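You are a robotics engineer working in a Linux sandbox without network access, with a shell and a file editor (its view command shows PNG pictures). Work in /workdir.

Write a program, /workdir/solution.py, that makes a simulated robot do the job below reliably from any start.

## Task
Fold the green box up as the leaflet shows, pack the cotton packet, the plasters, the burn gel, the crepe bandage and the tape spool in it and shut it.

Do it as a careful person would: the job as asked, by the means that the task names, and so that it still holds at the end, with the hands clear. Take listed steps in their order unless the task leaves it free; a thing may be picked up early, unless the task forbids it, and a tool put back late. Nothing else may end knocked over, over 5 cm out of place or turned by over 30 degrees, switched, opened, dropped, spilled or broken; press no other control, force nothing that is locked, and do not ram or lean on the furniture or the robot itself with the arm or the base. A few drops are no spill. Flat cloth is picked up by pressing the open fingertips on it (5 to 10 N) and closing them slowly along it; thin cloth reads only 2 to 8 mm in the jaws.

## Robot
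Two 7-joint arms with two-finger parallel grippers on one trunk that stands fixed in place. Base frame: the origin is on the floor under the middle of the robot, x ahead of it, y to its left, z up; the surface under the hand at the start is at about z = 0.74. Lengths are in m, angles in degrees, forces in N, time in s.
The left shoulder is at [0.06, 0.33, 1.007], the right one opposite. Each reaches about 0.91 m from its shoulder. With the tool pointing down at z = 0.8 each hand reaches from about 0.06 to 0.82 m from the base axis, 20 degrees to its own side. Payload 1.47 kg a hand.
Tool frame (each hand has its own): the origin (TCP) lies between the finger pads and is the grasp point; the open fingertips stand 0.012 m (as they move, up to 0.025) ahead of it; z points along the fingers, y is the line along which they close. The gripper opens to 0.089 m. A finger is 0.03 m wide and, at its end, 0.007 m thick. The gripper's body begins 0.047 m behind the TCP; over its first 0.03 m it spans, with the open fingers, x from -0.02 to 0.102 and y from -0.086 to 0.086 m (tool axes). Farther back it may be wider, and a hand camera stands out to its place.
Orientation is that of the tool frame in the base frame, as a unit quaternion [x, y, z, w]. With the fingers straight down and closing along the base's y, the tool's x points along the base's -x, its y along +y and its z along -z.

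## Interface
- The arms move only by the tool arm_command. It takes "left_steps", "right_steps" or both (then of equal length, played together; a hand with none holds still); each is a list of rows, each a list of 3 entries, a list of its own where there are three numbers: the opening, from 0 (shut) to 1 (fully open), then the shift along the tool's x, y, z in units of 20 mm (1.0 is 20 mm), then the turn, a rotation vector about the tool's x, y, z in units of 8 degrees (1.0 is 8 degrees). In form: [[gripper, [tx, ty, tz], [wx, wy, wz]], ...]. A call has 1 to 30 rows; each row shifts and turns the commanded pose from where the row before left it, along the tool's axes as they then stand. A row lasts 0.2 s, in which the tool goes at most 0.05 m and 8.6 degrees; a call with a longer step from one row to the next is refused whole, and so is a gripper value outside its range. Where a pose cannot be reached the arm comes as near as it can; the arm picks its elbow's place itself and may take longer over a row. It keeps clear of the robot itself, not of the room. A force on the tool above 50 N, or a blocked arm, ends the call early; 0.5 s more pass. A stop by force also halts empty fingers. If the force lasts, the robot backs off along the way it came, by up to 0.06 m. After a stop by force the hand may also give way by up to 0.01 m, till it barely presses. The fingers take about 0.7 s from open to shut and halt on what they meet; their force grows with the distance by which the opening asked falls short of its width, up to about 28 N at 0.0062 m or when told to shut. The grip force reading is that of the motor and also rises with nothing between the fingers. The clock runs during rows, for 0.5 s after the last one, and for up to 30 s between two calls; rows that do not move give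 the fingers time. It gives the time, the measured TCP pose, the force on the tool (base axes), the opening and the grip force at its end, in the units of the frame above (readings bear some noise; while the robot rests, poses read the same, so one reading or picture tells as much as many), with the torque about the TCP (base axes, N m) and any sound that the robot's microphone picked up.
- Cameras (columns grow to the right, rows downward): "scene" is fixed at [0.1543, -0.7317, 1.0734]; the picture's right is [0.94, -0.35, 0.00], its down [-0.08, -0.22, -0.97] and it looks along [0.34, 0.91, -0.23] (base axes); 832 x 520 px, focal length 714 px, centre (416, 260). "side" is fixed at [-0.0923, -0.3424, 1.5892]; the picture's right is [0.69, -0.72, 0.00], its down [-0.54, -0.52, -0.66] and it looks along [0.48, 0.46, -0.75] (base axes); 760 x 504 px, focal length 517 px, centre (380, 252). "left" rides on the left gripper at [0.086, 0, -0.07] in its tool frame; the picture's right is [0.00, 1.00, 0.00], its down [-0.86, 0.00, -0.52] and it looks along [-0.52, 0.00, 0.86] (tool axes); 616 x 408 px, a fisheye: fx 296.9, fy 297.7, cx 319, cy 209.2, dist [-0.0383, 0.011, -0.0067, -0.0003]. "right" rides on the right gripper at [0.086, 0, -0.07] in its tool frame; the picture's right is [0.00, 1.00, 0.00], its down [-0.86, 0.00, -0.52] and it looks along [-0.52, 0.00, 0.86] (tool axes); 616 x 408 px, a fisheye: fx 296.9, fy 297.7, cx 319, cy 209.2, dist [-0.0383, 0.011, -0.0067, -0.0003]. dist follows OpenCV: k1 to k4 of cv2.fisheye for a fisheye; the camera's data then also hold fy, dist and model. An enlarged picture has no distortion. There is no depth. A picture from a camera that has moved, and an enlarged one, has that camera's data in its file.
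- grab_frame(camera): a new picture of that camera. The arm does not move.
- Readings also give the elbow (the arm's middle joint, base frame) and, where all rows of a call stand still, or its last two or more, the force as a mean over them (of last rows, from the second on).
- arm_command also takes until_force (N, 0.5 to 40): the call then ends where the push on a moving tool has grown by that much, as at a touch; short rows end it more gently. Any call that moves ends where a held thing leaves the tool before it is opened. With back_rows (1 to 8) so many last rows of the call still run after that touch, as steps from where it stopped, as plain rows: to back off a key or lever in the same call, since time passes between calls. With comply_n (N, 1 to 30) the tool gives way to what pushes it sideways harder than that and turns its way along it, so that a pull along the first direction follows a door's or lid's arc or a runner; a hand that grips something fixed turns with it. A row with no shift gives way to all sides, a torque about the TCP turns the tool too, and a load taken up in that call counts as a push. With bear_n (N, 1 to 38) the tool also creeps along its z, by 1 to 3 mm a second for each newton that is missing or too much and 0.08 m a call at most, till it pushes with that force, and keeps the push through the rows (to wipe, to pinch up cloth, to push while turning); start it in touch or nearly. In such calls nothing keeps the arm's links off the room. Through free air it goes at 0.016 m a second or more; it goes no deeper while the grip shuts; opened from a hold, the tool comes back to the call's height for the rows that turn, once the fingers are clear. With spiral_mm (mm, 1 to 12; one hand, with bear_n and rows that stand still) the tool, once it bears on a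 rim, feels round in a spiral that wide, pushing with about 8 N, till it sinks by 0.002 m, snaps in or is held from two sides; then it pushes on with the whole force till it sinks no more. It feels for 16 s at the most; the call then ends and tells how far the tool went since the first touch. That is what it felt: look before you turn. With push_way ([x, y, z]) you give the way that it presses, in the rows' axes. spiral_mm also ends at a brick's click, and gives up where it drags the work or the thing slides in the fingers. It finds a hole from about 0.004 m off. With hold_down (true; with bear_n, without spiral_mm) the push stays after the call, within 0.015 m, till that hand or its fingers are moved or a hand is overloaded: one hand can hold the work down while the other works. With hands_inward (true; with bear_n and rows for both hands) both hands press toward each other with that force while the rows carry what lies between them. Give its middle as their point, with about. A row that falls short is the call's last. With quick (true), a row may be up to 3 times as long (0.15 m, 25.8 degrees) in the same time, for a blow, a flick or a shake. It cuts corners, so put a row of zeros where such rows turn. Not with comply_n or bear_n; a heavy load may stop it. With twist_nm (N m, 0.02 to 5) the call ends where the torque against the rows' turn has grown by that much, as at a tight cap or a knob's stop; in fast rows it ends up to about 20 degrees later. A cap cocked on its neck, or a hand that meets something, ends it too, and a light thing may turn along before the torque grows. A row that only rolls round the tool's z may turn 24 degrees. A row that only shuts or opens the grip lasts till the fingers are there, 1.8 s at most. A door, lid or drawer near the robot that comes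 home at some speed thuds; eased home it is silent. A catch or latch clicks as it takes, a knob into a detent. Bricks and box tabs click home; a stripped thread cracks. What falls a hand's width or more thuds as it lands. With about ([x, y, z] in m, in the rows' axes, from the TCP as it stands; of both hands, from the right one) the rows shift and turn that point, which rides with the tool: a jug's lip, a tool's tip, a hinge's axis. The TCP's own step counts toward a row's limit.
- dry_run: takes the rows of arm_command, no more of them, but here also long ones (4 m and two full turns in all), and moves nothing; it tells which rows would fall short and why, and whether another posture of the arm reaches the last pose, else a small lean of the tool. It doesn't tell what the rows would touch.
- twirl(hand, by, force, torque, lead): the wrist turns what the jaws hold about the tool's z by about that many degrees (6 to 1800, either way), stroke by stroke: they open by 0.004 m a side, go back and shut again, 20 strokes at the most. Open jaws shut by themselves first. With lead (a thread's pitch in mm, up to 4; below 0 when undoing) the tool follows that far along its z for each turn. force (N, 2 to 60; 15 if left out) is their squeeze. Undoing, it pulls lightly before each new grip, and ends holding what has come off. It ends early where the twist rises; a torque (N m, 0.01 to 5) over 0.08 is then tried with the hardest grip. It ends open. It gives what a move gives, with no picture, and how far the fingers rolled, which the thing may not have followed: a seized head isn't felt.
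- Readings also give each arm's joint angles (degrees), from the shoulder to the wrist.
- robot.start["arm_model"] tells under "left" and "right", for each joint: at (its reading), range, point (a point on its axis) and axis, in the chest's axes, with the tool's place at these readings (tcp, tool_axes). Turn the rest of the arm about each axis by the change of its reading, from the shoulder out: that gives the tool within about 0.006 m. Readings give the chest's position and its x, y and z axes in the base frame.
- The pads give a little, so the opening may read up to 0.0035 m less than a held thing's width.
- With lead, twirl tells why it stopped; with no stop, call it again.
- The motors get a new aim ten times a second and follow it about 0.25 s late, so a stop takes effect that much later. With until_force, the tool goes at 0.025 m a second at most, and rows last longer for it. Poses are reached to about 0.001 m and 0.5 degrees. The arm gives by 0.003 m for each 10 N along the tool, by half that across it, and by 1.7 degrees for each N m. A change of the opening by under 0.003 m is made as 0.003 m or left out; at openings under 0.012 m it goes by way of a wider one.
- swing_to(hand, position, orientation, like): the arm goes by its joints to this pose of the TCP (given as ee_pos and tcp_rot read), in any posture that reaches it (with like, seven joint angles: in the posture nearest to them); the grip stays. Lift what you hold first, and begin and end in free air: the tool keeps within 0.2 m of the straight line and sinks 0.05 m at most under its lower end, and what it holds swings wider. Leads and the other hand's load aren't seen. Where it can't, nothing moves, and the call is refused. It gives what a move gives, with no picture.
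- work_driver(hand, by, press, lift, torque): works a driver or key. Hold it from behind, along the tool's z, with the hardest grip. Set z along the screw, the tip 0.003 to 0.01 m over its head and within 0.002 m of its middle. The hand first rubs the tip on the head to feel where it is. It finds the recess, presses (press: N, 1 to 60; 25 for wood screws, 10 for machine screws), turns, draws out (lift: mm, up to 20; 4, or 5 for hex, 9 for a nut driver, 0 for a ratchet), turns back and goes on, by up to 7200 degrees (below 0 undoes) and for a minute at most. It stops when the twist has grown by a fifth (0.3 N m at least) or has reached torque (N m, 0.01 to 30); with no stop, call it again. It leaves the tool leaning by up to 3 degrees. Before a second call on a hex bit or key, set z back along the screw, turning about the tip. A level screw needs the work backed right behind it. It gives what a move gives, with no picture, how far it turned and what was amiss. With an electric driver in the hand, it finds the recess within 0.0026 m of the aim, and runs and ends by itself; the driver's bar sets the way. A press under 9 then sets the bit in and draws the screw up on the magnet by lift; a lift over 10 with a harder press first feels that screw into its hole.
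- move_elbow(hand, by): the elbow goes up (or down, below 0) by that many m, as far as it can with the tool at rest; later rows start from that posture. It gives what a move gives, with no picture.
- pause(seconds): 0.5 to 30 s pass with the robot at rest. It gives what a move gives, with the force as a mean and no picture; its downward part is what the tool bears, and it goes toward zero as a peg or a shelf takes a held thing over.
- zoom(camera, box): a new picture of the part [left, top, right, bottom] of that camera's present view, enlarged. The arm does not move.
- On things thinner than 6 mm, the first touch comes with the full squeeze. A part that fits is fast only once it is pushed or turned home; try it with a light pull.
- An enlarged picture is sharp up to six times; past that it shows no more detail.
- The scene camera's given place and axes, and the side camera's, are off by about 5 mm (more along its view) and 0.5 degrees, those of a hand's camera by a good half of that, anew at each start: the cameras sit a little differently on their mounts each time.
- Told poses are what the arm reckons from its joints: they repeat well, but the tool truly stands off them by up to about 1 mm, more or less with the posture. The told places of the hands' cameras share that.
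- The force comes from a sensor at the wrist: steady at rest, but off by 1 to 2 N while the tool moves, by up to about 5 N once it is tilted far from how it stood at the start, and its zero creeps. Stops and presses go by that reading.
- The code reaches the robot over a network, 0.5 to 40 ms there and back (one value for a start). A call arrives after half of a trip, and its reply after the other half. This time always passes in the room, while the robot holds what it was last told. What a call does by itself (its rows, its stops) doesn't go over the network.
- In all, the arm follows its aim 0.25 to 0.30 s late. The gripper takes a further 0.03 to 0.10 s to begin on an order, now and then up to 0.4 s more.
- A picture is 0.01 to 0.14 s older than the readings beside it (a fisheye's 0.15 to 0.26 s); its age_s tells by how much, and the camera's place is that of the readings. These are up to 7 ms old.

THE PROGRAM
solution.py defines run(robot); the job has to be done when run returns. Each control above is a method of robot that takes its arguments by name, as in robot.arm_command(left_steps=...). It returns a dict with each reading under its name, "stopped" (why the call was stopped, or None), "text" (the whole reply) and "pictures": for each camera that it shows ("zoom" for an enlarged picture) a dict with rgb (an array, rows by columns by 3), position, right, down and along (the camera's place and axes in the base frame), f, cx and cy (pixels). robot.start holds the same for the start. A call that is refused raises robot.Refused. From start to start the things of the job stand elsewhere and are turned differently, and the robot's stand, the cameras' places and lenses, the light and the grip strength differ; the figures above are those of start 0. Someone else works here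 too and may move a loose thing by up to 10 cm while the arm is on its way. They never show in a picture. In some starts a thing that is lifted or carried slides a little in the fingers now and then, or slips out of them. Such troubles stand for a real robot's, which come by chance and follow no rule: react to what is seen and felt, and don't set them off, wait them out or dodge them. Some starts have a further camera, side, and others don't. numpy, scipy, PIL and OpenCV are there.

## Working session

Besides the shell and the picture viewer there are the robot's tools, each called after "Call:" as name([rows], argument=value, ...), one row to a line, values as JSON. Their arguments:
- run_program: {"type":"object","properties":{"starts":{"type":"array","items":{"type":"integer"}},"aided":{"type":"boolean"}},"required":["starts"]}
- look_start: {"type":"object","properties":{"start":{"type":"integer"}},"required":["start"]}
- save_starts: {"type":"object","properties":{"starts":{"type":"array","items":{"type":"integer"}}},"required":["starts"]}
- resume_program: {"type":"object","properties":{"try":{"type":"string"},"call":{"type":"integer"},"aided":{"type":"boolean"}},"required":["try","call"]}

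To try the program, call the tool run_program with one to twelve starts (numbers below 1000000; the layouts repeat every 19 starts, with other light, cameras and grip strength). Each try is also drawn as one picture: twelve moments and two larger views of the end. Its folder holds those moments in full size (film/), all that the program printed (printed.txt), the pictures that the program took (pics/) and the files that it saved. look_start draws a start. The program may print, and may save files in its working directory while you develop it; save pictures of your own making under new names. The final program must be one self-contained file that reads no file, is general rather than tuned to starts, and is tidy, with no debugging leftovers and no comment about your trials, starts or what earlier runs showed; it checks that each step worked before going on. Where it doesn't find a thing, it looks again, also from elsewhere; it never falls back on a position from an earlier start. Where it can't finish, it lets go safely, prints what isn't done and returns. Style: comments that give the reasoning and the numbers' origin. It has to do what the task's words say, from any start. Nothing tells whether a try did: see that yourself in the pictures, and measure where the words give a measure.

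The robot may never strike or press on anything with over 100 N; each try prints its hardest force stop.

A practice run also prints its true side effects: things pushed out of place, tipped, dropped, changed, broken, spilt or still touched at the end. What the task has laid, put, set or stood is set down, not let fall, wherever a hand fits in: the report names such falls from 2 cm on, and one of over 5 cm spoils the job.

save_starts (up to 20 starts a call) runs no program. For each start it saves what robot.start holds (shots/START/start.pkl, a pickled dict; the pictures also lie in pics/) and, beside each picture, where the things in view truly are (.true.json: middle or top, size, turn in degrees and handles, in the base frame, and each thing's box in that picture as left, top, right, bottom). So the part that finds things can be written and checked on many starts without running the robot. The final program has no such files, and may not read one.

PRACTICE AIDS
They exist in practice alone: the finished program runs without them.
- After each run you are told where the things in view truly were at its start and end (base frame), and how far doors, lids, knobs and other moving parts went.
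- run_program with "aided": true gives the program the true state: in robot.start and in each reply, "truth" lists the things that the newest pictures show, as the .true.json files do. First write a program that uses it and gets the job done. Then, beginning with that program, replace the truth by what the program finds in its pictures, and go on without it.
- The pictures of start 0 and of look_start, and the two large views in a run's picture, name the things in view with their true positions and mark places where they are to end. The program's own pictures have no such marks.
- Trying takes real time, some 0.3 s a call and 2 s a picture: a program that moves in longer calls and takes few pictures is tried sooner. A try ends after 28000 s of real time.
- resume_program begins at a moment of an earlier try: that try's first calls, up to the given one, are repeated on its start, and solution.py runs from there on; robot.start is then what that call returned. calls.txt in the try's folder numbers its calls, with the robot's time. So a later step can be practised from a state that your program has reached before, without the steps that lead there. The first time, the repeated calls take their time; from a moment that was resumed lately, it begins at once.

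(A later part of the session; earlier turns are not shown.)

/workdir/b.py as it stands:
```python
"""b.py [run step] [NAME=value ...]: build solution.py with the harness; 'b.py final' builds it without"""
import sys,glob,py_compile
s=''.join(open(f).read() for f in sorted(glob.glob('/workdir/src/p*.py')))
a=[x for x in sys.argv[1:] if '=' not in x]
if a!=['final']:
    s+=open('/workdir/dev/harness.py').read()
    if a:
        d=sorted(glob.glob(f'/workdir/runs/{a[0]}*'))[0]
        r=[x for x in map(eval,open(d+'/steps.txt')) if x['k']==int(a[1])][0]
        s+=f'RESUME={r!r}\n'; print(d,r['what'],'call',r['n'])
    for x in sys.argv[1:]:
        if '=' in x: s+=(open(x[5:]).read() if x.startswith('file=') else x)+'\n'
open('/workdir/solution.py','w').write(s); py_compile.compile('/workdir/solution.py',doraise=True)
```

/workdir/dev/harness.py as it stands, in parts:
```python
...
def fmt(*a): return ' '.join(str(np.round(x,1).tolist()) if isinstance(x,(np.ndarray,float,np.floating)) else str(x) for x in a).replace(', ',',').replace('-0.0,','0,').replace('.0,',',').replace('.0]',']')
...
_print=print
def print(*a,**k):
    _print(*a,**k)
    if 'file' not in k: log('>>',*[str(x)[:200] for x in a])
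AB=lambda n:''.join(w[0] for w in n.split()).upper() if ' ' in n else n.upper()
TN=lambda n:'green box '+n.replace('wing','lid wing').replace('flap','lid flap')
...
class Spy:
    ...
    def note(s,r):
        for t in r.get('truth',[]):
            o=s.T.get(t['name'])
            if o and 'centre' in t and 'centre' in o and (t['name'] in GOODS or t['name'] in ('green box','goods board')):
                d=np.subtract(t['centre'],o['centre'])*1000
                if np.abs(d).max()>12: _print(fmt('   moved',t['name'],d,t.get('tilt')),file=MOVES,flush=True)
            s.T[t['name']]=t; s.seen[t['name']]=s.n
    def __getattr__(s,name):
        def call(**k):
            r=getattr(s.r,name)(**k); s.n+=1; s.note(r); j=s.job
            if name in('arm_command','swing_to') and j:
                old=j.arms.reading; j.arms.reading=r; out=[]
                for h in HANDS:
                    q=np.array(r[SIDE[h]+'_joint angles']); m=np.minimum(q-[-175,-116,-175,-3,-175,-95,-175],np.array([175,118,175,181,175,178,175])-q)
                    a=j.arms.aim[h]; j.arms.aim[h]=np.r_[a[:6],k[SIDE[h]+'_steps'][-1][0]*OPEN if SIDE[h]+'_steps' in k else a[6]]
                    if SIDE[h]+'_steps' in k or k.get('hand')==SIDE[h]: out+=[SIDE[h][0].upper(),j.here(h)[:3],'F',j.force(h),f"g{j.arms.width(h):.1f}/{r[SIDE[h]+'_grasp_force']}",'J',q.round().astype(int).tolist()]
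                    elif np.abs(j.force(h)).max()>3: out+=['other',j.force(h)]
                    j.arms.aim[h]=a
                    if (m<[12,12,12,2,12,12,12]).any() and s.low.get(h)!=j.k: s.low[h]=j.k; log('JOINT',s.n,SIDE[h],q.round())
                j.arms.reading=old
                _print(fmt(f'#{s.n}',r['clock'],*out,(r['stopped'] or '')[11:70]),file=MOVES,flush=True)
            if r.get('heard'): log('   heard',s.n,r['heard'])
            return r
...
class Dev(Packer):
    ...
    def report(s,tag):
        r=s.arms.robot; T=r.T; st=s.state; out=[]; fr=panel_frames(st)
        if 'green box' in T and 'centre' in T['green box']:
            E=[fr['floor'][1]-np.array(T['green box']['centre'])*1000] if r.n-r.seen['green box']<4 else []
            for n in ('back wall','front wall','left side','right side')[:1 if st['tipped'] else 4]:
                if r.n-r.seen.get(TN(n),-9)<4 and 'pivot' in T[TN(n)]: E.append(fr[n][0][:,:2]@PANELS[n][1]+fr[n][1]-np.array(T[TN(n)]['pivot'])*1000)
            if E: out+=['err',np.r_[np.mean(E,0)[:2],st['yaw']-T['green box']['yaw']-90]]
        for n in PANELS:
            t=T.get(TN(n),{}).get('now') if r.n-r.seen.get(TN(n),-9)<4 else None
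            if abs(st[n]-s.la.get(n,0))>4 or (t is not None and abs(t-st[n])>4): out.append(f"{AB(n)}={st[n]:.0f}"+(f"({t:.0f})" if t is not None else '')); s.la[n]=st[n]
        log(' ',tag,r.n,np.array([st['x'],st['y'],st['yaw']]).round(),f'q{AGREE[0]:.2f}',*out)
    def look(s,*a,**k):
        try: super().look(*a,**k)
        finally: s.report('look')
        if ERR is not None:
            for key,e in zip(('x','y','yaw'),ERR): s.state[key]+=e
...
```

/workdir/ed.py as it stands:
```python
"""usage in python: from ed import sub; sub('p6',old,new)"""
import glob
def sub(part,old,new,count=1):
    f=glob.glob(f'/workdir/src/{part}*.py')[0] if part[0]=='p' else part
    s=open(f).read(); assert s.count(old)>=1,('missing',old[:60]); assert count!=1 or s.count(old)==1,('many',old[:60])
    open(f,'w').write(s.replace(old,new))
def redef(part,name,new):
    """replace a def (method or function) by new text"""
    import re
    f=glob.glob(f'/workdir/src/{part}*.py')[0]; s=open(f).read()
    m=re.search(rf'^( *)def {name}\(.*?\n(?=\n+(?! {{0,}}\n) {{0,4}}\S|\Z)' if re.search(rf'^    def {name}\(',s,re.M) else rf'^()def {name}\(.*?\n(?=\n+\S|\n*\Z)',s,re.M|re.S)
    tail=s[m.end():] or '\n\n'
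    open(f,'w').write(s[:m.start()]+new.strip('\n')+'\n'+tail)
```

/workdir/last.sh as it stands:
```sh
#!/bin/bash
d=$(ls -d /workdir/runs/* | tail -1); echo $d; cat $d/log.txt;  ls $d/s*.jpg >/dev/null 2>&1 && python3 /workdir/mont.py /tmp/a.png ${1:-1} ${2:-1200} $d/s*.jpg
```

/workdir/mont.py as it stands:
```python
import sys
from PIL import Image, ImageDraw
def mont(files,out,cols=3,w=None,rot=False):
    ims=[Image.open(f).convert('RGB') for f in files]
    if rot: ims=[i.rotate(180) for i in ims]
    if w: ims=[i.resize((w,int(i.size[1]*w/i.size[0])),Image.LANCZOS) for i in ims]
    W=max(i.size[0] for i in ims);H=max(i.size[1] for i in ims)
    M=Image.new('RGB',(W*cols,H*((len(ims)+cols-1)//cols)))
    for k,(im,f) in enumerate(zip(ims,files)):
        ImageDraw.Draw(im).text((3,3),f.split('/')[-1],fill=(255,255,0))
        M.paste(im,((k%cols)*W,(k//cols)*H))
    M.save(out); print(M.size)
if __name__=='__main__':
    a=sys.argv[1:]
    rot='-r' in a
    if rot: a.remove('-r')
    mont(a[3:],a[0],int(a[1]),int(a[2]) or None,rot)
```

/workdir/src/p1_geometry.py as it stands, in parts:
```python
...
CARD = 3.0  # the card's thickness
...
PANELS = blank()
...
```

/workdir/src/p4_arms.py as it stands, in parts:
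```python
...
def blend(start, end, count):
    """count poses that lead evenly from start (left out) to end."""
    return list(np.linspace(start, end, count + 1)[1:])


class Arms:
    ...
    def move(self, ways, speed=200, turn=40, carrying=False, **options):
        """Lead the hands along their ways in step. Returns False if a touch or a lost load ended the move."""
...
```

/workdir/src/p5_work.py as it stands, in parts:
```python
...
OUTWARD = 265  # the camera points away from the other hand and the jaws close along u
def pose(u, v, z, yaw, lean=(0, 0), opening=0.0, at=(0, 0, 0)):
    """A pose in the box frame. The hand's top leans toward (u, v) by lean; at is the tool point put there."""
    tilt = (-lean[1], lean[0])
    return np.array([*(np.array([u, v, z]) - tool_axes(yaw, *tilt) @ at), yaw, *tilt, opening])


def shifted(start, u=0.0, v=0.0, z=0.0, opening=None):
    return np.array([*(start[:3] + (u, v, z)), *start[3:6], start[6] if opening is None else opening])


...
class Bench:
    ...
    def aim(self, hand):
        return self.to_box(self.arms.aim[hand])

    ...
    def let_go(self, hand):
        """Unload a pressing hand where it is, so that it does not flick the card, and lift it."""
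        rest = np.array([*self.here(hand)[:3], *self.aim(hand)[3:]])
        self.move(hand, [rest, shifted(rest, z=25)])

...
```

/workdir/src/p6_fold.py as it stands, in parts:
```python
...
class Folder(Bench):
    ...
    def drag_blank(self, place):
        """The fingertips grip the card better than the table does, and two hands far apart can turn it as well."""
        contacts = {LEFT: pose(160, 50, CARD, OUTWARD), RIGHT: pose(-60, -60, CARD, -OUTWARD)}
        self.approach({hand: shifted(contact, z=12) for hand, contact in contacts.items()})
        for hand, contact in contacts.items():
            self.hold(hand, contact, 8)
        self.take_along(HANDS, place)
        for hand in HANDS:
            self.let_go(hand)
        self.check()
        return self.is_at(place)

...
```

Call:
run_program(starts=[2], aided=true)

```text
start 2: the program ran to its end; ended at 367 s after 303 calls; force stops 0; side effects: aid box is still touched; picture: runs/071_start2/film.png
truly, at the start (base frame, m): green box middle [0.379, 0.145, 0.741], turned -91.0 degrees; cotton packet middle [0.493, -0.08, 0.761], turned -84.0 degrees; green box inside top [0.381, 0.145, 0.743], turned -91.0 degrees; plasters middle [0.408, -0.167, 0.759], turned -98.0 degrees; burn gel middle [0.302, -0.114, 0.76], turned -88.0 degrees; crepe bandage middle [0.49, -0.176, 0.761], turned -92.0 degrees; tape spool middle [0.397, -0.068, 0.758], turned -92.0 degrees; green box back wall middle [0.482, 0.143, 0.741], turned to -0.0 degrees (shut 90.0, open 0.0); goods board middle [0.4, -0.118, 0.744], turned -92.0 degrees; green box right back ear middle [0.479, 0.02, 0.741], turned to 0.0 degrees (shut 90.0, open 0.0); green box left back ear middle [0.484, 0.266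, 0.741], turned to 0.0 degrees (shut 90.0, open 0.0); green box right side middle [0.377, 0.022, 0.741], turned to 0.0 degrees (shut 90.0, open 0.0); green box lid middle [0.58, 0.141, 0.741], turned to 0.0 degrees (shut 90.0, open 0.0); green box left side middle [0.381, 0.268, 0.741], turned to 0.0 degrees (shut 90.0, open 0.0); green box front wall middle [0.276, 0.147, 0.741], turned to -0.0 degrees (shut 90.0, open 0.0); green box right lid wing middle [0.582, 0.029, 0.741], turned to 0.0 degrees (shut 90.0, open 0.0)
truly, at the end (base frame, m): green box middle [0.24, 0.197, 0.742], turned -96.0 degrees; cotton packet middle [0.493, -0.08, 0.761], turned -84.0 degrees; green box inside top [0.242, 0.197, 0.743], turned -96.0 degrees; plasters middle [0.408, -0.167, 0.759], turned -98.0 degrees; burn gel middle [0.302, -0.114, 0.76], turned -88.0 degrees; crepe bandage middle [0.49, -0.176, 0.761], turned -92.0 degrees; tape spool middle [0.397, -0.068, 0.758], turned -92.0 degrees; green box wall top middle [0.167, 0.204, 0.794], turned to 93.8 degrees (shut 90.0, open 0.0); green box right front ear middle [0.161, 0.138, 0.768], turned to 89.6 degrees (shut 90.0, open 0.0); green box front wall middle [0.164, 0.205, 0.768], turned to 89.5 degrees (shut 90.0, open 0.0); green box inner wall middle [0.171, 0.204, 0.768], turned to 85.5 degrees (shut 90.0, open 0.0); green box lid middle [0.441, 0.178, 0.741], turned to 0.0 degrees (shut 90.0, open 0.0); green box left lid wing middle [0.455, 0.289, 0.742], turned to 0.1 degrees (shut 90.0, open 0.0); green box right side middle [0.231, 0.101, 0.768], turned to 90.5 degrees (shut 90.0, open 0.0); green box left front ear middle [0.174, 0.271, 0.767], turned to 89.6 degrees (shut 90.0, open 0.0); green box lid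 flap middle [0.534, 0.169, 0.742], turned to 0.0 degrees (shut 90.0, open 0.0)
truly, parts that move: green box back wall turns from 90 (shut) to 0 (open) degrees: -0 at the start, -0.1 to 0.1 on the way, -0 at the end; green box right back ear turns from 90 (shut) to 0 (open) degrees: 0 at the start, -59.1 to 167.2 on the way, 90.7 at the end; green box left back ear turns from 90 (shut) to 0 (open) degrees: 0 at the start, -65.9 to 164.4 on the way, 89.1 at the end; green box right side turns from 90 (shut) to 0 (open) degrees: 0 at the start, 0 to 155 on the way, 90.5 at the end; green box lid turns from 90 (shut) to 0 (open) degrees: 0 at the start, 0 to 0.1 on the way, 0 at the end; green box left side turns from 90 (shut) to 0 (open) degrees: 0 at the start, 0 to 157.1 on the way, 91.3 at the end; green box front wall turns from 90 (shut) to 0 (open) degrees: -0 at the start, -0 to 90.6 on the way, 89.5 at the end; green box right lid wing turns from 90 (shut) to 0 (open) degrees: 0 at the start, 0 to 0.3 on the way, 0.3 at the end
Not right yet: bringing the blank into reach.
Not right yet: raising the front wall.
Trouble with folding the back wall: stopped in row 7 (left hand): the arm was blocked (arm near the other arm); the commanded pose is now the measured one
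Trouble with folding the back wall: stopped in row 2 (left hand): the arm was blocked (arm near the other arm); the commanded pose is now the measured one
Stopped: folding the back wall failed.
```

```bash
cd /workdir && ./last.sh
```

```text
/workdir/runs/071_start2
  blank 13 [379,145,-1] q0.99 err [-0.1,-0.6,-0.3]
  mounts [1,1,2.5,0,0.3,0.1,5.1,1.4,-0.1,-0.2,-0.4,-0]
1 bringing the blank into reach #13 t15
  look 17 [379,145,-1] q0.96 err [-0.7,-0.6,-0.2]
  look 29 [399,193,-11] q0.94 err [-0.5,-0.2,-0.5]
>> Not right yet: bringing the blank into reach.
  look 33 [399,193,-11] q0.97 err [-0.5,-0.1,-0.5]
  look 46 [401,200,-12] q0.95 err [-0.6,-0.2,-0.3]
2 raising the left side #46 t45
  look 50 [401,200,-12] q0.98 err [-0.4,-0.4,-0.3]
  look 70 [401,198,-12] q0.99 err [-0.6,-0.6,-0.5] LS=93(93) LFE=-37(-35) LBE=-36(-35)
3 raising the right side #70 t82
  look 74 [402,198,-13] q0.96 err [0,-0.8,-0.7]
  look 94 [403,202,-13] q0.98 err [0.5,-0.2,-0.5] RS=91(92) RFE=-32(-31) RBE=-32(-31)
4 bringing the front into reach #94 t120
  look 98 [403,201,-12] q0.91 err [-0.2,-0.9,-0.4]
  look 106 [435,175,-7] q0.88 err [-0.7,-0.6,-0.1]
5 folding in the right front ear #106 t133
  look 110 [436,175,-7] q0.98 err [0.4,-0.8,0]
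  look 121 [436,175,-7] q0.93 err [0.4,-0.5,0] RS=84(85) RFE=89(89)
6 folding in the left front ear #121 t152
  look 125 [435,175,-7] q0.94 err [-0.3,-1,0.1]
  look 137 [435,175,-7] q0.90 err [-0.7,-0.5,-0] LS=85(85) LFE=88(88)
7 squaring the sides #137 t171
  look 141 [437,176,-7] q0.87 err [1,0,0.2]
  look 148 [437,176,-7] q0.84 err [1.1,-0.1,0.3] LS=95(92) RS=94(92) RBE=-36(-31)
8 creasing the front wall #148 t184
  look 152 [437,177,-7] q0.82 err [0.4,0.4,0.1] RFE=94(89)
  look 185 [440,178,-8] q0.87 err [0.9,0.8,0.1] FW=33(32) WT=47(49)
9 raising the front wall #185 t230
  look 189 [441,178,-8] q0.89 err [1.7,0.4,0.2]
JOINT 190 left [20,-27,25,181,19,16,107]
  look 202 [446,178,-8] q0.92 err [1.2,0,0.2] WT=52(49) RBE=-36(-31)
>> Not right yet: raising the front wall.
  look 206 [445,178,-8] q0.88 err [0.8,0.2,0.1]
  look 219 [446,178,-8] q0.90 err [0.7,-0.8,0.5] FW=49(49)
10 locking the inner wall #219 t272
  look 223 [447,178,-8] q0.92 err [1,-0.4,0.4]
   heard 237 click,click
  look 246 [449,180,-8] q0.88 err [1.2,0.3,0.3] FW=87(90) WT=92(94) IW=87(85) RFE=89(90)
11 bringing the back into reach #246 t303
  look 250 [447,179,-8] q0.82 err [-1,-0.3,-0.1]
  look 258 [265,197,-3] q0.81 err [-1.4,1.8,-0.7]
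12 folding in the left back ear #258 t318
  look 262 [266,195,-2] q0.92 err [-0.1,-0.6,-0.3]
  look 275 [267,196,-2] q0.97 err [0,-0.4,-0.2] LS=90(91) LBE=88(89)
13 folding in the right back ear #275 t337
  look 279 [267,197,-2] q0.93 err [-0.7,0.2,-0.2]
  look 291 [240,198,-6] q0.92 err [-0.8,0.1,0.2] RBE=88(91)
14 folding the back wall #291 t357
>> Trouble with folding the back wall: stopped in row 7 (left hand): the arm was blocked (arm near the other arm); the commanded pose is now the measured one
  look 298 [239,198,-6] q0.97 err [-0.9,0.6,0.4] RS=89(90)
>> Trouble with folding the back wall: stopped in row 2 (left hand): the arm was blocked (arm near the other arm); the commanded pose is now the measured one
>> Stopped: folding the back wall failed.
end 303 real 457
(1200, 386)
```

```bash
cd /workdir && cat > mv.sh <<'E'
#!/bin/bash
# mv.sh run from to
d=$(ls -d /workdir/runs/$1* | head -1); awk -v a=$2 -v b=$3 '/^#/{n=substr($1,2)+0} n>=a&&n<=b' $d/moves.txt | cut -c1-${4:-210}
E
chmod +x mv.sh; ./mv.sh 071 18 27; ./mv.sh 071 186 200;  ./mv.sh 071 276 303
```

```text
#18 21.4 L [159.9,50.4,15.8] F [0.3,0.1,0.3] g0.0/22.9 J [6,22,10,122,-7,36,105] R [-59.6,-60.5,15] F [-0.2,-0.1,0.2] g0.0/22.3 J [58,21,0,124,0,35,144] 
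#19 22.4 L [160.7,50,3.1] F [-0.9,0.5,4.2] g0.0/22.4 J [6,24,10,122,-7,34,105] 
#20 23.1 L [160.6,50,3] F [-1.9,1,7.4] g0.0/21.7 J [6,24,10,122,-7,34,105] 
#21 24.1 other [-1.4,1,7.4] R [-59.5,-60,2.8] F [-0.9,-1.4,4.1] g0.0/22.5 J [58,22,0,124,0,33,144] 
#22 24.8 other [-1.6,1.2,7.3] R [-59.5,-60,2.7] F [-1.3,-1,7.1] g0.0/21.6 J [58,22,0,124,0,33,144] 
   moved green box [20,48,0] 0
#23 26.9 L [160.5,48.7,3] F [-1.9,-2.1,8.4] g0.0/21.5 J [2,27,11,117,-9,36,90] R [-58.9,-61.1,2.6] F [1.4,-4.3,9.8] g0.0/21.8 J [63,33,-2,107,2,40,159] 
#24 27.9 L [159.6,49.1,28.5] F [0,0.6,-0.2] g0.0/22.8 J [2,24,12,117,-8,40,90] other [1.2,-3.2,9.5] 
#25 29.0 R [-58.2,-61.2,27] F [-0.1,0.2,0] g0.0/22.8 J [63,30,-2,107,2,43,159] 
#26 30.2 L [160.4,48.5,91.3] F [-0.1,0.4,0] g0.0/22.9 J [1,18,12,114,-5,49,88] R [-59.1,-60.9,90] F [0.1,0.1,-0.1] g0.0/22.8 J [64,24,-2,105,1,52,159] 
  look 29 [399,193,-11] q0.94 err [-0.5,-0.2,-0.5]
>> Not right yet: bringing the blank into reach.
#186 231.6 L [-171,0,122.7] F [0,0.1,0.1] g20.1/0.1 J [7,-61,33,172,30,57,94] R [55,-25,122.3] F [0,0.3,0.2] g0.0/23.2 J [20,51,33,65,-1,76,-38] 
  look 189 [441,178,-8] q0.89 err [1.7,0.4,0.2]
JOINT 190 left [20,-27,25,181,19,16,107]
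#190 235.5 L [-169.7,0.2,16.5] F [-0.1,0.2,0.6] g20.1/0.0 J [20,-27,25,181,19,16,107] R [55.6,-25,20.2] F [-0.2,0,-0.1] g0.0/22.8 J [20,57,31,70,-3,64,-41] 
#191 236.6 R [56.6,-23.5,5.5] F [-1.9,-3.2,13] g0.0/22.8 J [21,59,30,70,-3,63,-41] 
#192 237.4 R [56.7,-23.5,5.4] F [-3.3,-4.2,20.4] g0.0/22.4 J [21,59,30,70,-3,63,-41] 
#193 238.1 R [56.8,-23.5,5.4] F [-1.3,-2.2,24.2] g0.0/22.6 J [20,58,31,71,-3,62,-41] 
#194 238.8 R [56.7,-23.5,5.5] F [0.5,1.8,25.6] g0.0/22.7 J [20,58,31,71,-3,62,-42] 
#195 241.8 L [-95.5,0.1,40.9] F [-3.6,0.1,3.5] g21.1/0.0 J [6,-19,27,171,11,13,105] other [0.5,1.2,25.3] 
#197 247.8 L [-159.2,-0.2,31.1] F [0.2,-0.3,-0.1] g20.1/0.0 J [18,-30,25,179,19,21,106] other [1,1.5,24.7] 
#198 249.0 R [57.5,-23.6,30.4] F [-0.4,0,0.1] g0.0/22.7 J [20,57,31,69,-3,66,-41] 
#199 250.3 L [-160,-0.1,134.6] F [-0.2,-0.3,0.1] g20.1/0.1 J [18,-53,18,170,13,53,105] R [57,-24.2,134.5] F [-0.3,0,0.1] g0.0/22.6 J [20,50,33,64,-1,77,-38] 
  look 202 [446,178,-8] q0.92 err [1.2,0,0.2] WT=52(49) RBE=-36(-31)
>> Not right yet: raising the front wall.
#276 340.9 L [215,44.6,89.2] F [0,-0.2,0.6] g0.0/22.6 J [-9,4,13,134,29,45,65] R [82.1,-145.7,89.8] F [0.1,0,-0.1] g0.0/22.1 J [41,5,13,134,-8,34,63] 
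  look 279 [267,197,-2] q0.93 err [-0.7,0.2,-0.2]
#280 343.9 L [215.5,44.9,19.9] F [-0.2,0.1,0.1] g0.0/22.2 J [-9,13,14,137,34,34,59] R [81.4,-145.9,9.3] F [0,0,-0.1] g0.0/22.4 J [43,16,10,135,-16,22,69] 
#281 345.0 L [216.4,44.9,7.9] F [-7.8,0.2,20.7] g0.0/22.4 J [-9,16,14,136,34,32,58] 
#282 345.8 L [216.4,44.9,7.8] F [-3.5,-0.8,24] g0.0/22.0 J [-9,15,14,137,35,31,57] 
#283 346.5 L [216.3,44.8,7.7] F [-1.6,-1.4,26.6] g0.0/22.3 J [-12,15,17,137,34,30,58] 
#284 350.2 other [-1.8,-1.3,26.8] R [31.4,-72,9.9] F [-0.1,0.6,0.1] g0.0/22.3 J [50,30,14,110,-11,49,73] 
#286 353.2 other [-1.7,-1.2,26.4] R [97.6,-55.5,9.6] F [-0.1,0.1,-0.1] g0.0/22.8 J [39,35,17,104,-4,46,59] 
   moved green box [-27,1,0] 0
#287 354.3 L [216.2,44.9,32.5] F [0.1,0.1,-0.1] g0.0/22.1 J [-11,12,16,136,32,35,61] 
#288 355.7 L [216.4,45.2,90.2] F [-0.1,0,0.2] g0.0/23.1 J [-12,3,15,135,29,45,65] R [97.4,-55.4,89.5] F [-0.1,0,0.1] g0.0/22.7 J [38,27,18,101,-1,56,58] 
  look 291 [240,198,-6] q0.92 err [-0.8,0.1,0.2] RBE=88(91)
14 folding the back wall #291 t357
#292 359.6 L [218,46.9,90.2] F [-0.1,-0.1,0.1] g0.0/22.5 J [-11,0,16,138,30,45,63] R [-74.8,-45,94.3] F [-3.5,0.2,0.4] g88.7/0.1 J [58,16,22,120,-11,46,92] row 7 (left hand): the arm was blocked (arm near the o
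>> Trouble with folding the back wall: stopped in row 7 (left hand): the arm was blocked (arm near the other arm); the commanded pose is now the measured one
#293 360.6 L [218.5,46.9,90] F [0,0,-0.1] g11.9/0.0 J [-11,0,16,138,30,45,63] R [-67.9,-45.6,94.4] F [0.2,0.1,0.1] g88.7/0.0 J [57,16,22,120,-11,46,92] 
#294 361.5 L [218.4,46.9,90] F [0,0,-0.2] g11.9/0.1 J [-11,0,16,138,30,45,63] R [-67.9,-45.6,94.4] F [0,0.1,0.2] g88.7/0.0 J [57,16,22,120,-11,46,92] 
#295 363.1 L [215.1,45.3,90.6] F [0,0.2,-0.2] g0.0/22.4 J [-11,0,16,139,30,45,62] R [-96.4,-45.3,90.2] F [0,0.1,0.2] g88.7/0.1 J [61,16,22,120,-14,46,99] 
  look 298 [239,198,-6] q0.97 err [-0.9,0.6,0.4] RS=89(90)
#299 365.5 L [215.6,45.2,90.7] F [-0.2,-0.2,-0.3] g0.0/22.6 J [-11,0,16,139,30,45,62] R [-96.4,-44.6,90.2] F [-0.3,0.2,0.2] g88.7/0.1 J [61,16,22,120,-14,46,99] row 2 (left hand): the arm was blocked (arm near 
>> Trouble with folding the back wall: stopped in row 2 (left hand): the arm was blocked (arm near the other arm); the commanded pose is now the measured one
#300 366.4 L [215.6,44.9,90.1] F [0,-0.4,-0.3] g11.9/0.1 J [-11,0,16,139,30,45,62] R [-96.3,-44.7,90.2] F [0.1,0.1,0.2] g88.7/0.0 J [61,16,22,120,-14,46,99] 
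#301 367.4 L [215.6,44.8,90] F [-0.1,-0.3,-0.3] g11.9/0.1 J [-11,0,16,139,30,45,62] R [-96.3,-44.7,90.2] F [-0.1,0.2,0] g88.7/0.1 J [61,16,22,120,-14,46,99] 
>> Stopped: folding the back wall failed.
end 303 real 457
```

View /workdir/runs/071_start2/film.png

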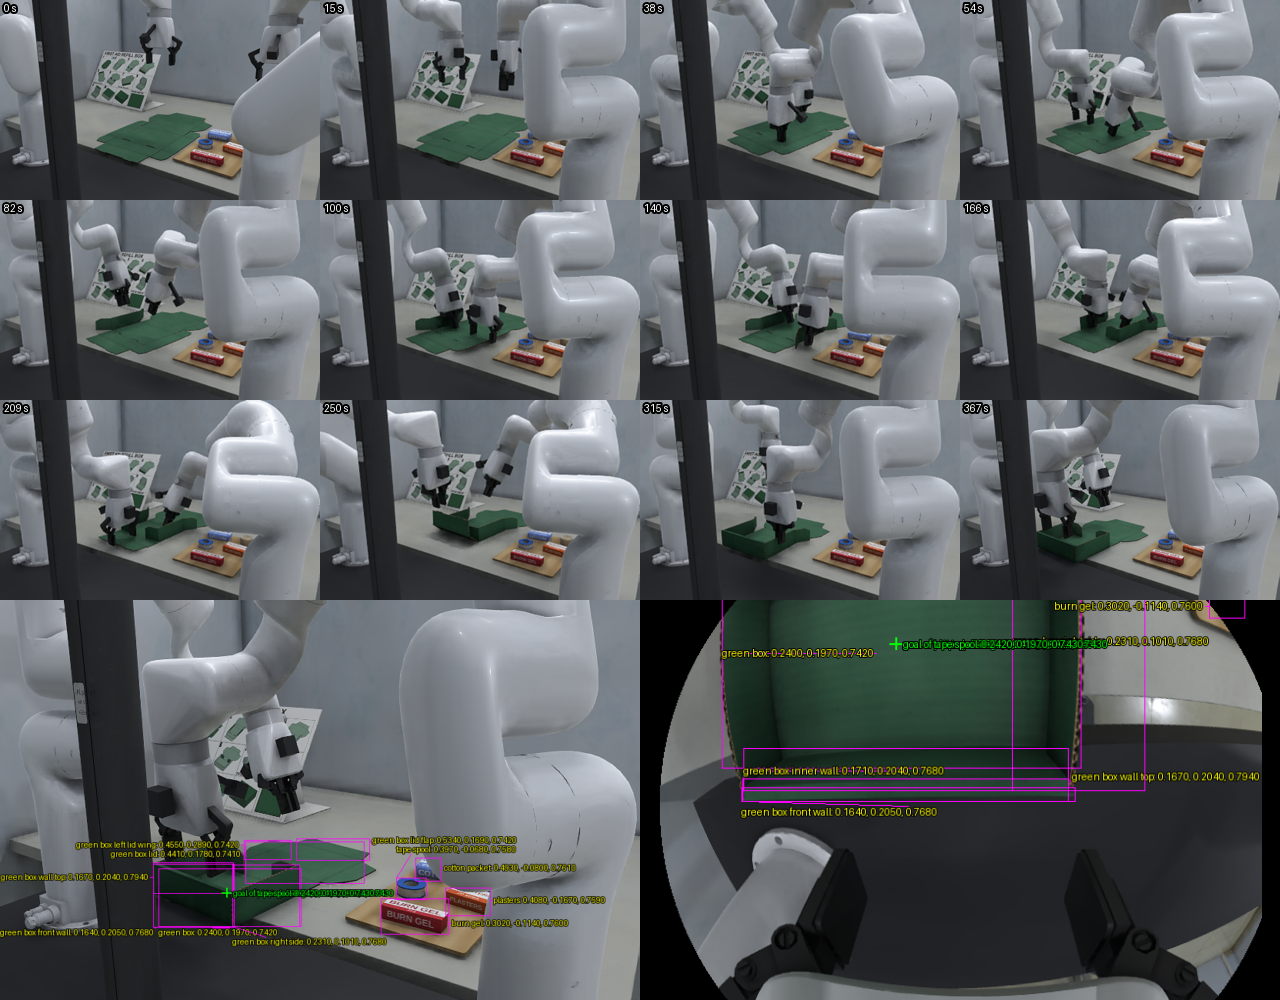

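```bash
cd /workdir && sed -n 283,290p runs/071*/calls.txt | cut -c1-300; cat > solution.py <<'E'
import numpy as np
from scipy.spatial.transform import Rotation as R
def show(tag,r):
    t={x['name']:x for x in r.get('truth',[])}
    print(tag,r['clock'],[ (n[10:],t[n].get('centre'),t[n].get('yaw')) for n in ('green box','green box lid') if n in t],r['left_force'],r['left_ee_pos'])
def run(robot):
    show('s',robot.start)
    r=robot.grab_frame(camera='side'); show('g',r)
    A=R.from_quat(r['left_tcp_rot']).as_matrix()
    for i in range(7):
        r=robot.arm_command(left_steps=[[0,(np.array([0,0,2.])@A/20).tolist(),[0,0,0]]]); show(i,r)
    r=robot.grab_frame(camera='side'); show('g',r)
E
```

```text
283 346.5 s arm_command
284 350.2 s arm_command
285 351.7 s pause
286 353.2 s arm_command
287 354.3 s arm_command
288 355.7 s arm_command
289 356.7 s pause
290 356.7 s grab_frame
```

Call:
resume_program(try="071_start2", call=286, aided=true)

```text
start 2: the program crashed; ended at 353 s after 1 calls; force stops 0; side effects: aid box lid is still touched; picture: runs/072_start2/film.png
truly, at the start (base frame, m): green box middle [0.379, 0.145, 0.741], turned -91.0 degrees; cotton packet middle [0.493, -0.08, 0.761], turned -84.0 degrees; green box inside top [0.381, 0.145, 0.743], turned -91.0 degrees; plasters middle [0.408, -0.167, 0.759], turned -98.0 degrees; burn gel middle [0.302, -0.114, 0.76], turned -88.0 degrees; crepe bandage middle [0.49, -0.176, 0.761], turned -92.0 degrees; tape spool middle [0.397, -0.068, 0.758], turned -92.0 degrees; green box back wall middle [0.482, 0.143, 0.741], turned to -0.0 degrees (shut 90.0, open 0.0); goods board middle [0.4, -0.118, 0.744], turned -92.0 degrees; green box right back ear middle [0.479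, 0.02, 0.741], turned to 0.0 degrees (shut 90.0, open 0.0); green box left back ear middle [0.484, 0.266, 0.741], turned to 0.0 degrees (shut 90.0, open 0.0); green box right side middle [0.377, 0.022, 0.741], turned to 0.0 degrees (shut 90.0, open 0.0); green box lid middle [0.58, 0.141, 0.741], turned to 0.0 degrees (shut 90.0, open 0.0); green box left side middle [0.381, 0.268, 0.741], turned to 0.0 degrees (shut 90.0, open 0.0); green box front wall middle [0.276, 0.147, 0.741], turned to -0.0 degrees (shut 90.0, open 0.0); green box right lid wing middle [0.582, 0.029, 0.741], turned to 0.0 degrees (shut 90.0, open 0.0)
truly, at the end (base frame, m): green box middle [0.268, 0.197, 0.742], turned -92.0 degrees; cotton packet middle [0.493, -0.08, 0.761], turned -84.0 degrees; green box inside top [0.27, 0.197, 0.743], turned -92.0 degrees; plasters middle [0.408, -0.167, 0.759], turned -98.0 degrees; burn gel middle [0.302, -0.114, 0.76], turned -88.0 degrees; crepe bandage middle [0.49, -0.176, 0.761], turned -92.0 degrees; tape spool middle [0.397, -0.068, 0.758], turned -92.0 degrees; green box right back ear middle [0.338, 0.127, 0.768], turned to 91.2 degrees (shut 90.0, open 0.0); green box lid middle [0.469, 0.189, 0.741], turned to 0.0 degrees (shut 90.0, open 0.0); green box back wall middle [0.371, 0.193, 0.741], turned to -0.0 degrees (shut 90.0, open 0.0); green box left lid wing middle [0.476, 0.301, 0.741], turned to 0.1 degrees (shut 90.0, open 0.0); green box lid flap middle [0.562, 0.186, 0.741], turned to 0.0 degrees (shut 90.0, open 0.0); green box right side middle [0.264, 0.101, 0.768], turned to 90.5 degrees (shut 90.0, open 0.0); green box right lid wing middle [0.468, 0.077, 0.742], turned to 0.3 degrees (shut 90.0, open 0.0); green box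 left back ear middle [0.344, 0.261, 0.767], turned to 89.3 degrees (shut 90.0, open 0.0); green box right front ear middle [0.192, 0.133, 0.768], turned to 89.6 degrees (shut 90.0, open 0.0)
truly, parts that move: green box back wall turns from 90 (shut) to 0 (open) degrees: -0 at the start, -0.1 to 0.1 on the way, -0 at the end; green box right back ear turns from 90 (shut) to 0 (open) degrees: 0 at the start, -59.1 to 167.2 on the way, 91.2 at the end; green box left back ear turns from 90 (shut) to 0 (open) degrees: 0 at the start, -65.9 to 164.4 on the way, 89.3 at the end; green box right side turns from 90 (shut) to 0 (open) degrees: 0 at the start, 0 to 155 on the way, 90.5 at the end; green box lid turns from 90 (shut) to 0 (open) degrees: 0 at the start, 0 to 0.1 on the way, 0 at the end; green box left side turns from 90 (shut) to 0 (open) degrees: 0 at the start, 0 to 157.1 on the way, 91.3 at the end; green box front wall turns from 90 (shut) to 0 (open) degrees: -0 at the start, -0 to 90.6 on the way, 89.5 at the end; green box right lid wing turns from 90 (shut) to 0 (open) degrees: 0 at the start, 0 to 0.3 on the way, 0.3 at the end
s 353.2 [('', [0.268, 0.197, 0.742], -92.0), ('lid', [0.469, 0.189, 0.741], None)] [-1.1, -1.2, 26.3] [0.4839, 0.2421, 0.7705]
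Traceback (most recent call last):
  File "solution.py", line 8, in run
    r=robot.grab_frame(camera='side'); show('g',r)
                                       ~~~~^^^^^^^
  File "solution.py", line 5, in show
    print(tag,r['clock'],[ (n[10:],t[n].get('centre'),t[n].get('yaw')) for n in ('green box','green box lid') if n in t],r['left_force'],r['left_ee_pos'])
              ~^^^^^^^^^
KeyError: 'clock'
```

```bash
cd /workdir && cat > solution.py <<'E'
import numpy as np
from scipy.spatial.transform import Rotation as R
def show(tag,r):
    t={x['name']:x for x in r.get('truth',[])}
    print(tag,[ (t[n].get('centre'),t[n].get('yaw')) for n in ('green box',) if n in t],r['left_force'],r['left_ee_pos'],r['left_grip_width'],r['left_wrist_torque'])
def run(robot):
    r=robot.start; show('s',r)
    A=R.from_quat(r['left_tcp_rot']).as_matrix()
    for i in range(8):
        r=robot.arm_command(left_steps=[[0,(np.array([0,0,2.])@A/20).tolist(),[0,0,0]]]); show(i,r)
E
```

```text
(no output)
```

Call:
resume_program(try="071_start2", call=286, aided=true)

```text
start 2: the program ran to its end; ended at 359 s after 8 calls; force stops 0; side effects: none; picture: runs/073_start2/film.png
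truly, at the start (base frame, m): green box middle [0.379, 0.145, 0.741], turned -91.0 degrees; cotton packet middle [0.493, -0.08, 0.761], turned -84.0 degrees; green box inside top [0.381, 0.145, 0.743], turned -91.0 degrees; plasters middle [0.408, -0.167, 0.759], turned -98.0 degrees; burn gel middle [0.302, -0.114, 0.76], turned -88.0 degrees; crepe bandage middle [0.49, -0.176, 0.761], turned -92.0 degrees; tape spool middle [0.397, -0.068, 0.758], turned -92.0 degrees; green box back wall middle [0.482, 0.143, 0.741], turned to -0.0 degrees (shut 90.0, open 0.0); goods board middle [0.4, -0.118, 0.744], turned -92.0 degrees; green box right back ear middle [0.479, 0.02, 0.741], turned to 0.0 degrees (shut 90.0, open 0.0); green box left back ear middle [0.484, 0.266, 0.741], turned to 0.0 degrees (shut 90.0, open 0.0); green box right side middle [0.377, 0.022, 0.741], turned to 0.0 degrees (shut 90.0, open 0.0); green box lid middle [0.58, 0.141, 0.741], turned to 0.0 degrees (shut 90.0, open 0.0); green box left side middle [0.381, 0.268, 0.741], turned to 0.0 degrees (shut 90.0, open 0.0); green box front wall middle [0.276, 0.147, 0.741], turned to -0.0 degrees (shut 90.0, open 0.0); green box right lid wing middle [0.582, 0.029, 0.741], turned to 0.0 degrees (shut 90.0, open 0.0)
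truly, at the end (base frame, m): green box middle [0.262, 0.196, 0.742], turned -92.0 degrees; cotton packet middle [0.493, -0.08, 0.761], turned -84.0 degrees; green box inside top [0.264, 0.196, 0.743], turned -92.0 degrees; plasters middle [0.408, -0.167, 0.759], turned -98.0 degrees; burn gel middle [0.302, -0.114, 0.76], turned -88.0 degrees; crepe bandage middle [0.49, -0.176, 0.761], turned -92.0 degrees; tape spool middle [0.397, -0.068, 0.758], turned -92.0 degrees; green box right back ear middle [0.333, 0.127, 0.768], turned to 91.1 degrees (shut 90.0, open 0.0); green box lid middle [0.464, 0.19, 0.741], turned to 0.0 degrees (shut 90.0, open 0.0); green box back wall middle [0.366, 0.193, 0.742], turned to -0.0 degrees (shut 90.0, open 0.0); green box left lid wing middle [0.471, 0.302, 0.742], turned to 0.1 degrees (shut 90.0, open 0.0); green box lid flap middle [0.557, 0.186, 0.742], turned to 0.0 degrees (shut 90.0, open 0.0); green box right side middle [0.259, 0.1, 0.768], turned to 90.5 degrees (shut 90.0, open 0.0); green box right lid wing middle [0.463, 0.077, 0.742], turned to 0.3 degrees (shut 90.0, open 0.0); green box left back ear middle [0.338, 0.26, 0.767], turned to 89.3 degrees (shut 90.0, open 0.0); green box inner wall middle [0.193, 0.199, 0.768], turned to 85.4 degrees (shut 90.0, open 0.0)
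truly, parts that move: green box back wall turns from 90 (shut) to 0 (open) degrees: -0 at the start, -0 to -0 on the way, -0 at the end; green box right back ear turns from 90 (shut) to 0 (open) degrees: 0 at the start, 0 to 91.2 on the way, 91.1 at the end; green box left back ear turns from 90 (shut) to 0 (open) degrees: 0 at the start, 0 to 89.3 on the way, 89.3 at the end; green box right side turns from 90 (shut) to 0 (open) degrees: 0 at the start, 0 to 90.5 on the way, 90.5 at the end; green box lid turns from 90 (shut) to 0 (open) degrees: 0 at the start, 0 to 0 on the way, 0 at the end; green box left side turns from 90 (shut) to 0 (open) degrees: 0 at the start, 0 to 0 on the way, 0 at the end; green box front wall turns from 90 (shut) to 0 (open) degrees: -0 at the start, -0 to -0 on the way, -0 at the end; green box right lid wing turns from 90 (shut) to 0 (open) degrees: 0 at the start, 0 to 0.3 on the way, 0.3 at the end
s [([0.268, 0.197, 0.742], -92.0)] [-1.1, -1.2, 26.3] [0.4839, 0.2421, 0.7705] 0.0 [0.13, 0.08, -0.01]
0 [([0.268, 0.197, 0.742], -92.0)] [1.0, -1.5, 22.0] [0.4839, 0.2422, 0.7706] 0.0 [0.14, 0.03, -0.02]
1 [([0.268, 0.197, 0.742], -92.0)] [3.0, -1.5, 17.3] [0.4839, 0.2422, 0.7707] 0.0 [0.09, -0.02, -0.02]
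2 [([0.268, 0.197, 0.742], -92.0)] [5.2, -1.5, 12.5] [0.4839, 0.2422, 0.7708] 0.0 [0.06, -0.05, -0.04]
3 [([0.267, 0.197, 0.742], -92.0)] [3.9, -1.0, 9.1] [0.4824, 0.2424, 0.7709] 0.0 [0.11, -0.05, -0.04]
4 [([0.265, 0.197, 0.742], -92.0)] [1.9, 0.0, 6.6] [0.481, 0.2425, 0.7711] 0.0 [0.09, 0.01, -0.02]
5 [([0.264, 0.197, 0.742], -92.0)] [2.0, -0.3, 3.2] [0.4796, 0.2428, 0.7712] 0.0 [0.02, 0.02, -0.01]
6 [([0.263, 0.196, 0.742], -92.0)] [1.2, 0.1, 1.6] [0.4781, 0.2426, 0.7714] 0.0 [0.05, 0.03, -0.01]
7 [([0.262, 0.196, 0.742], -92.0)] [0.6, -0.3, 0.0] [0.4776, 0.2423, 0.7722] 0.0 [0.05, 0.07, -0.01]
```

```bash
cd /workdir && python3 - <<'E'
from ed import *
sub('p5','''        self.move(hand, [rest, shifted(rest, z=25)])''','''        self.move(hand, [*blend(self.aim(hand), rest, 4), *(shifted(rest, z=z) for z in (1, 3, 8, 25))])''')
sub('p5','"""Unload a pressing hand where it is, so','"""Unload a pressing hand slowly and where it is, so')
sub('p6','RIGHT: pose(-60, -60, CARD, -OUTWARD)}','RIGHT: pose(-20, -120, CARD, -OUTWARD)}')
sub('dev/harness.py','''                _print(fmt(f'#{s.n}',r['clock'],*out,''','''                for n in PANELS:
                    t=s.T.get(TN(n),{}).get('now')
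                    if t is not None and abs(t-s.moved.get(n,0))>2.5: out.append(f'{AB(n)}={t:.0f}'); s.moved[n]=t
                t=s.T.get('green box',{})
                if 'centre' in t:
                    b=np.r_[np.array(t['centre'])*1000-(0,0,741),t['yaw']+90]
                    if np.abs(b-s.moved.get('box',0)).max()>1.5: out+=['box',b]; s.moved['box']=b
                _print(fmt(f'#{s.n}',r['clock'],*out,''')
sub('dev/harness.py',''''J',q.round().astype(int).tolist()]''',''''J'+str(q.round().astype(int).tolist())]''')
sub('dev/harness.py',"t['name'] in ('green box','goods board')","t['name'] in ('goods board',)")
E
cat > mv.sh <<'E'
#!/bin/bash
# mv.sh run from to [j]
d=$(ls -d /workdir/runs/$1* | head -1); awk -v a=$2 -v b=$3 '/^#/{n=substr($1,2)+0} n>=a&&n<=b' $d/moves.txt | if [ -z "$4" ]; then sed 's/ J\[[^]]*\]//g'; else cat; fi | cut -c1-230
E
./mv.sh 071 203 217; python3 b.py TRIES=2
```

```text
#203 253.0 L [-169.7,-0.1,126.2] F [0.1,0.1,0.7] g20.1/0.1 J [18,-54,18,172,14,52,105] R [55.5,-25.3,126.5] F [-0.4,0,0.1] g0.0/22.7 J [20,51,32,63,-1,77,-38] 
  look 206 [445,178,-8] q0.88 err [0.8,0.2,0.1]
#207 256.1 L [-169.7,0.1,16.1] F [-1,-0.2,1.4] g20.1/0.6 J [18,-25,26,180,19,16,106] R [55,-24.7,20] F [0.1,0.2,0.2] g0.0/22.3 J [21,58,30,68,-3,66,-41] 
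#208 257.3 R [55.8,-23.2,5.8] F [-2.1,-3.7,12.5] g0.0/22.9 J [21,60,30,68,-3,64,-42] 
#209 258.0 R [55.8,-23.1,5.7] F [-2.2,-3.2,20.7] g0.0/22.5 J [21,60,30,68,-3,64,-42] 
#210 258.8 R [55.9,-23.1,5.7] F [-1.5,-1.2,23.6] g0.0/22.7 J [21,59,30,69,-3,63,-42] 
#211 259.5 R [55.9,-23.2,5.6] F [-1.4,-1.2,26.1] g0.0/22.4 J [21,59,30,69,-3,63,-42] 
#212 262.5 L [-95.2,0.6,39.7] F [-2.3,0.9,-1.1] g19.7/0.1 J [4,-17,29,170,11,13,105] other [-1.5,-1.3,26.4] 
#214 268.7 L [-159.6,0.5,30.5] F [0.1,0.1,0] g20.1/0.0 J [16,-28,26,178,19,20,105] other [-0.7,-0.9,25.8] 
#215 269.8 R [56.2,-22.6,30.4] F [-0.1,-0.1,0.2] g0.0/23.2 J [21,58,30,67,-2,67,-41] 
#216 271.3 L [-159.6,0.2,134] F [-0.2,0,-0.4] g20.1/0.1 J [16,-52,19,170,14,52,104] R [56.2,-22.9,134] F [-0.1,-0.2,-0.1] g0.0/23.0 J [21,51,32,61,-1,79,-38] 
  look 219 [446,178,-8] q0.90 err [0.7,-0.8,0.5] FW=49(49)
10 locking the inner wall #219 t272
```

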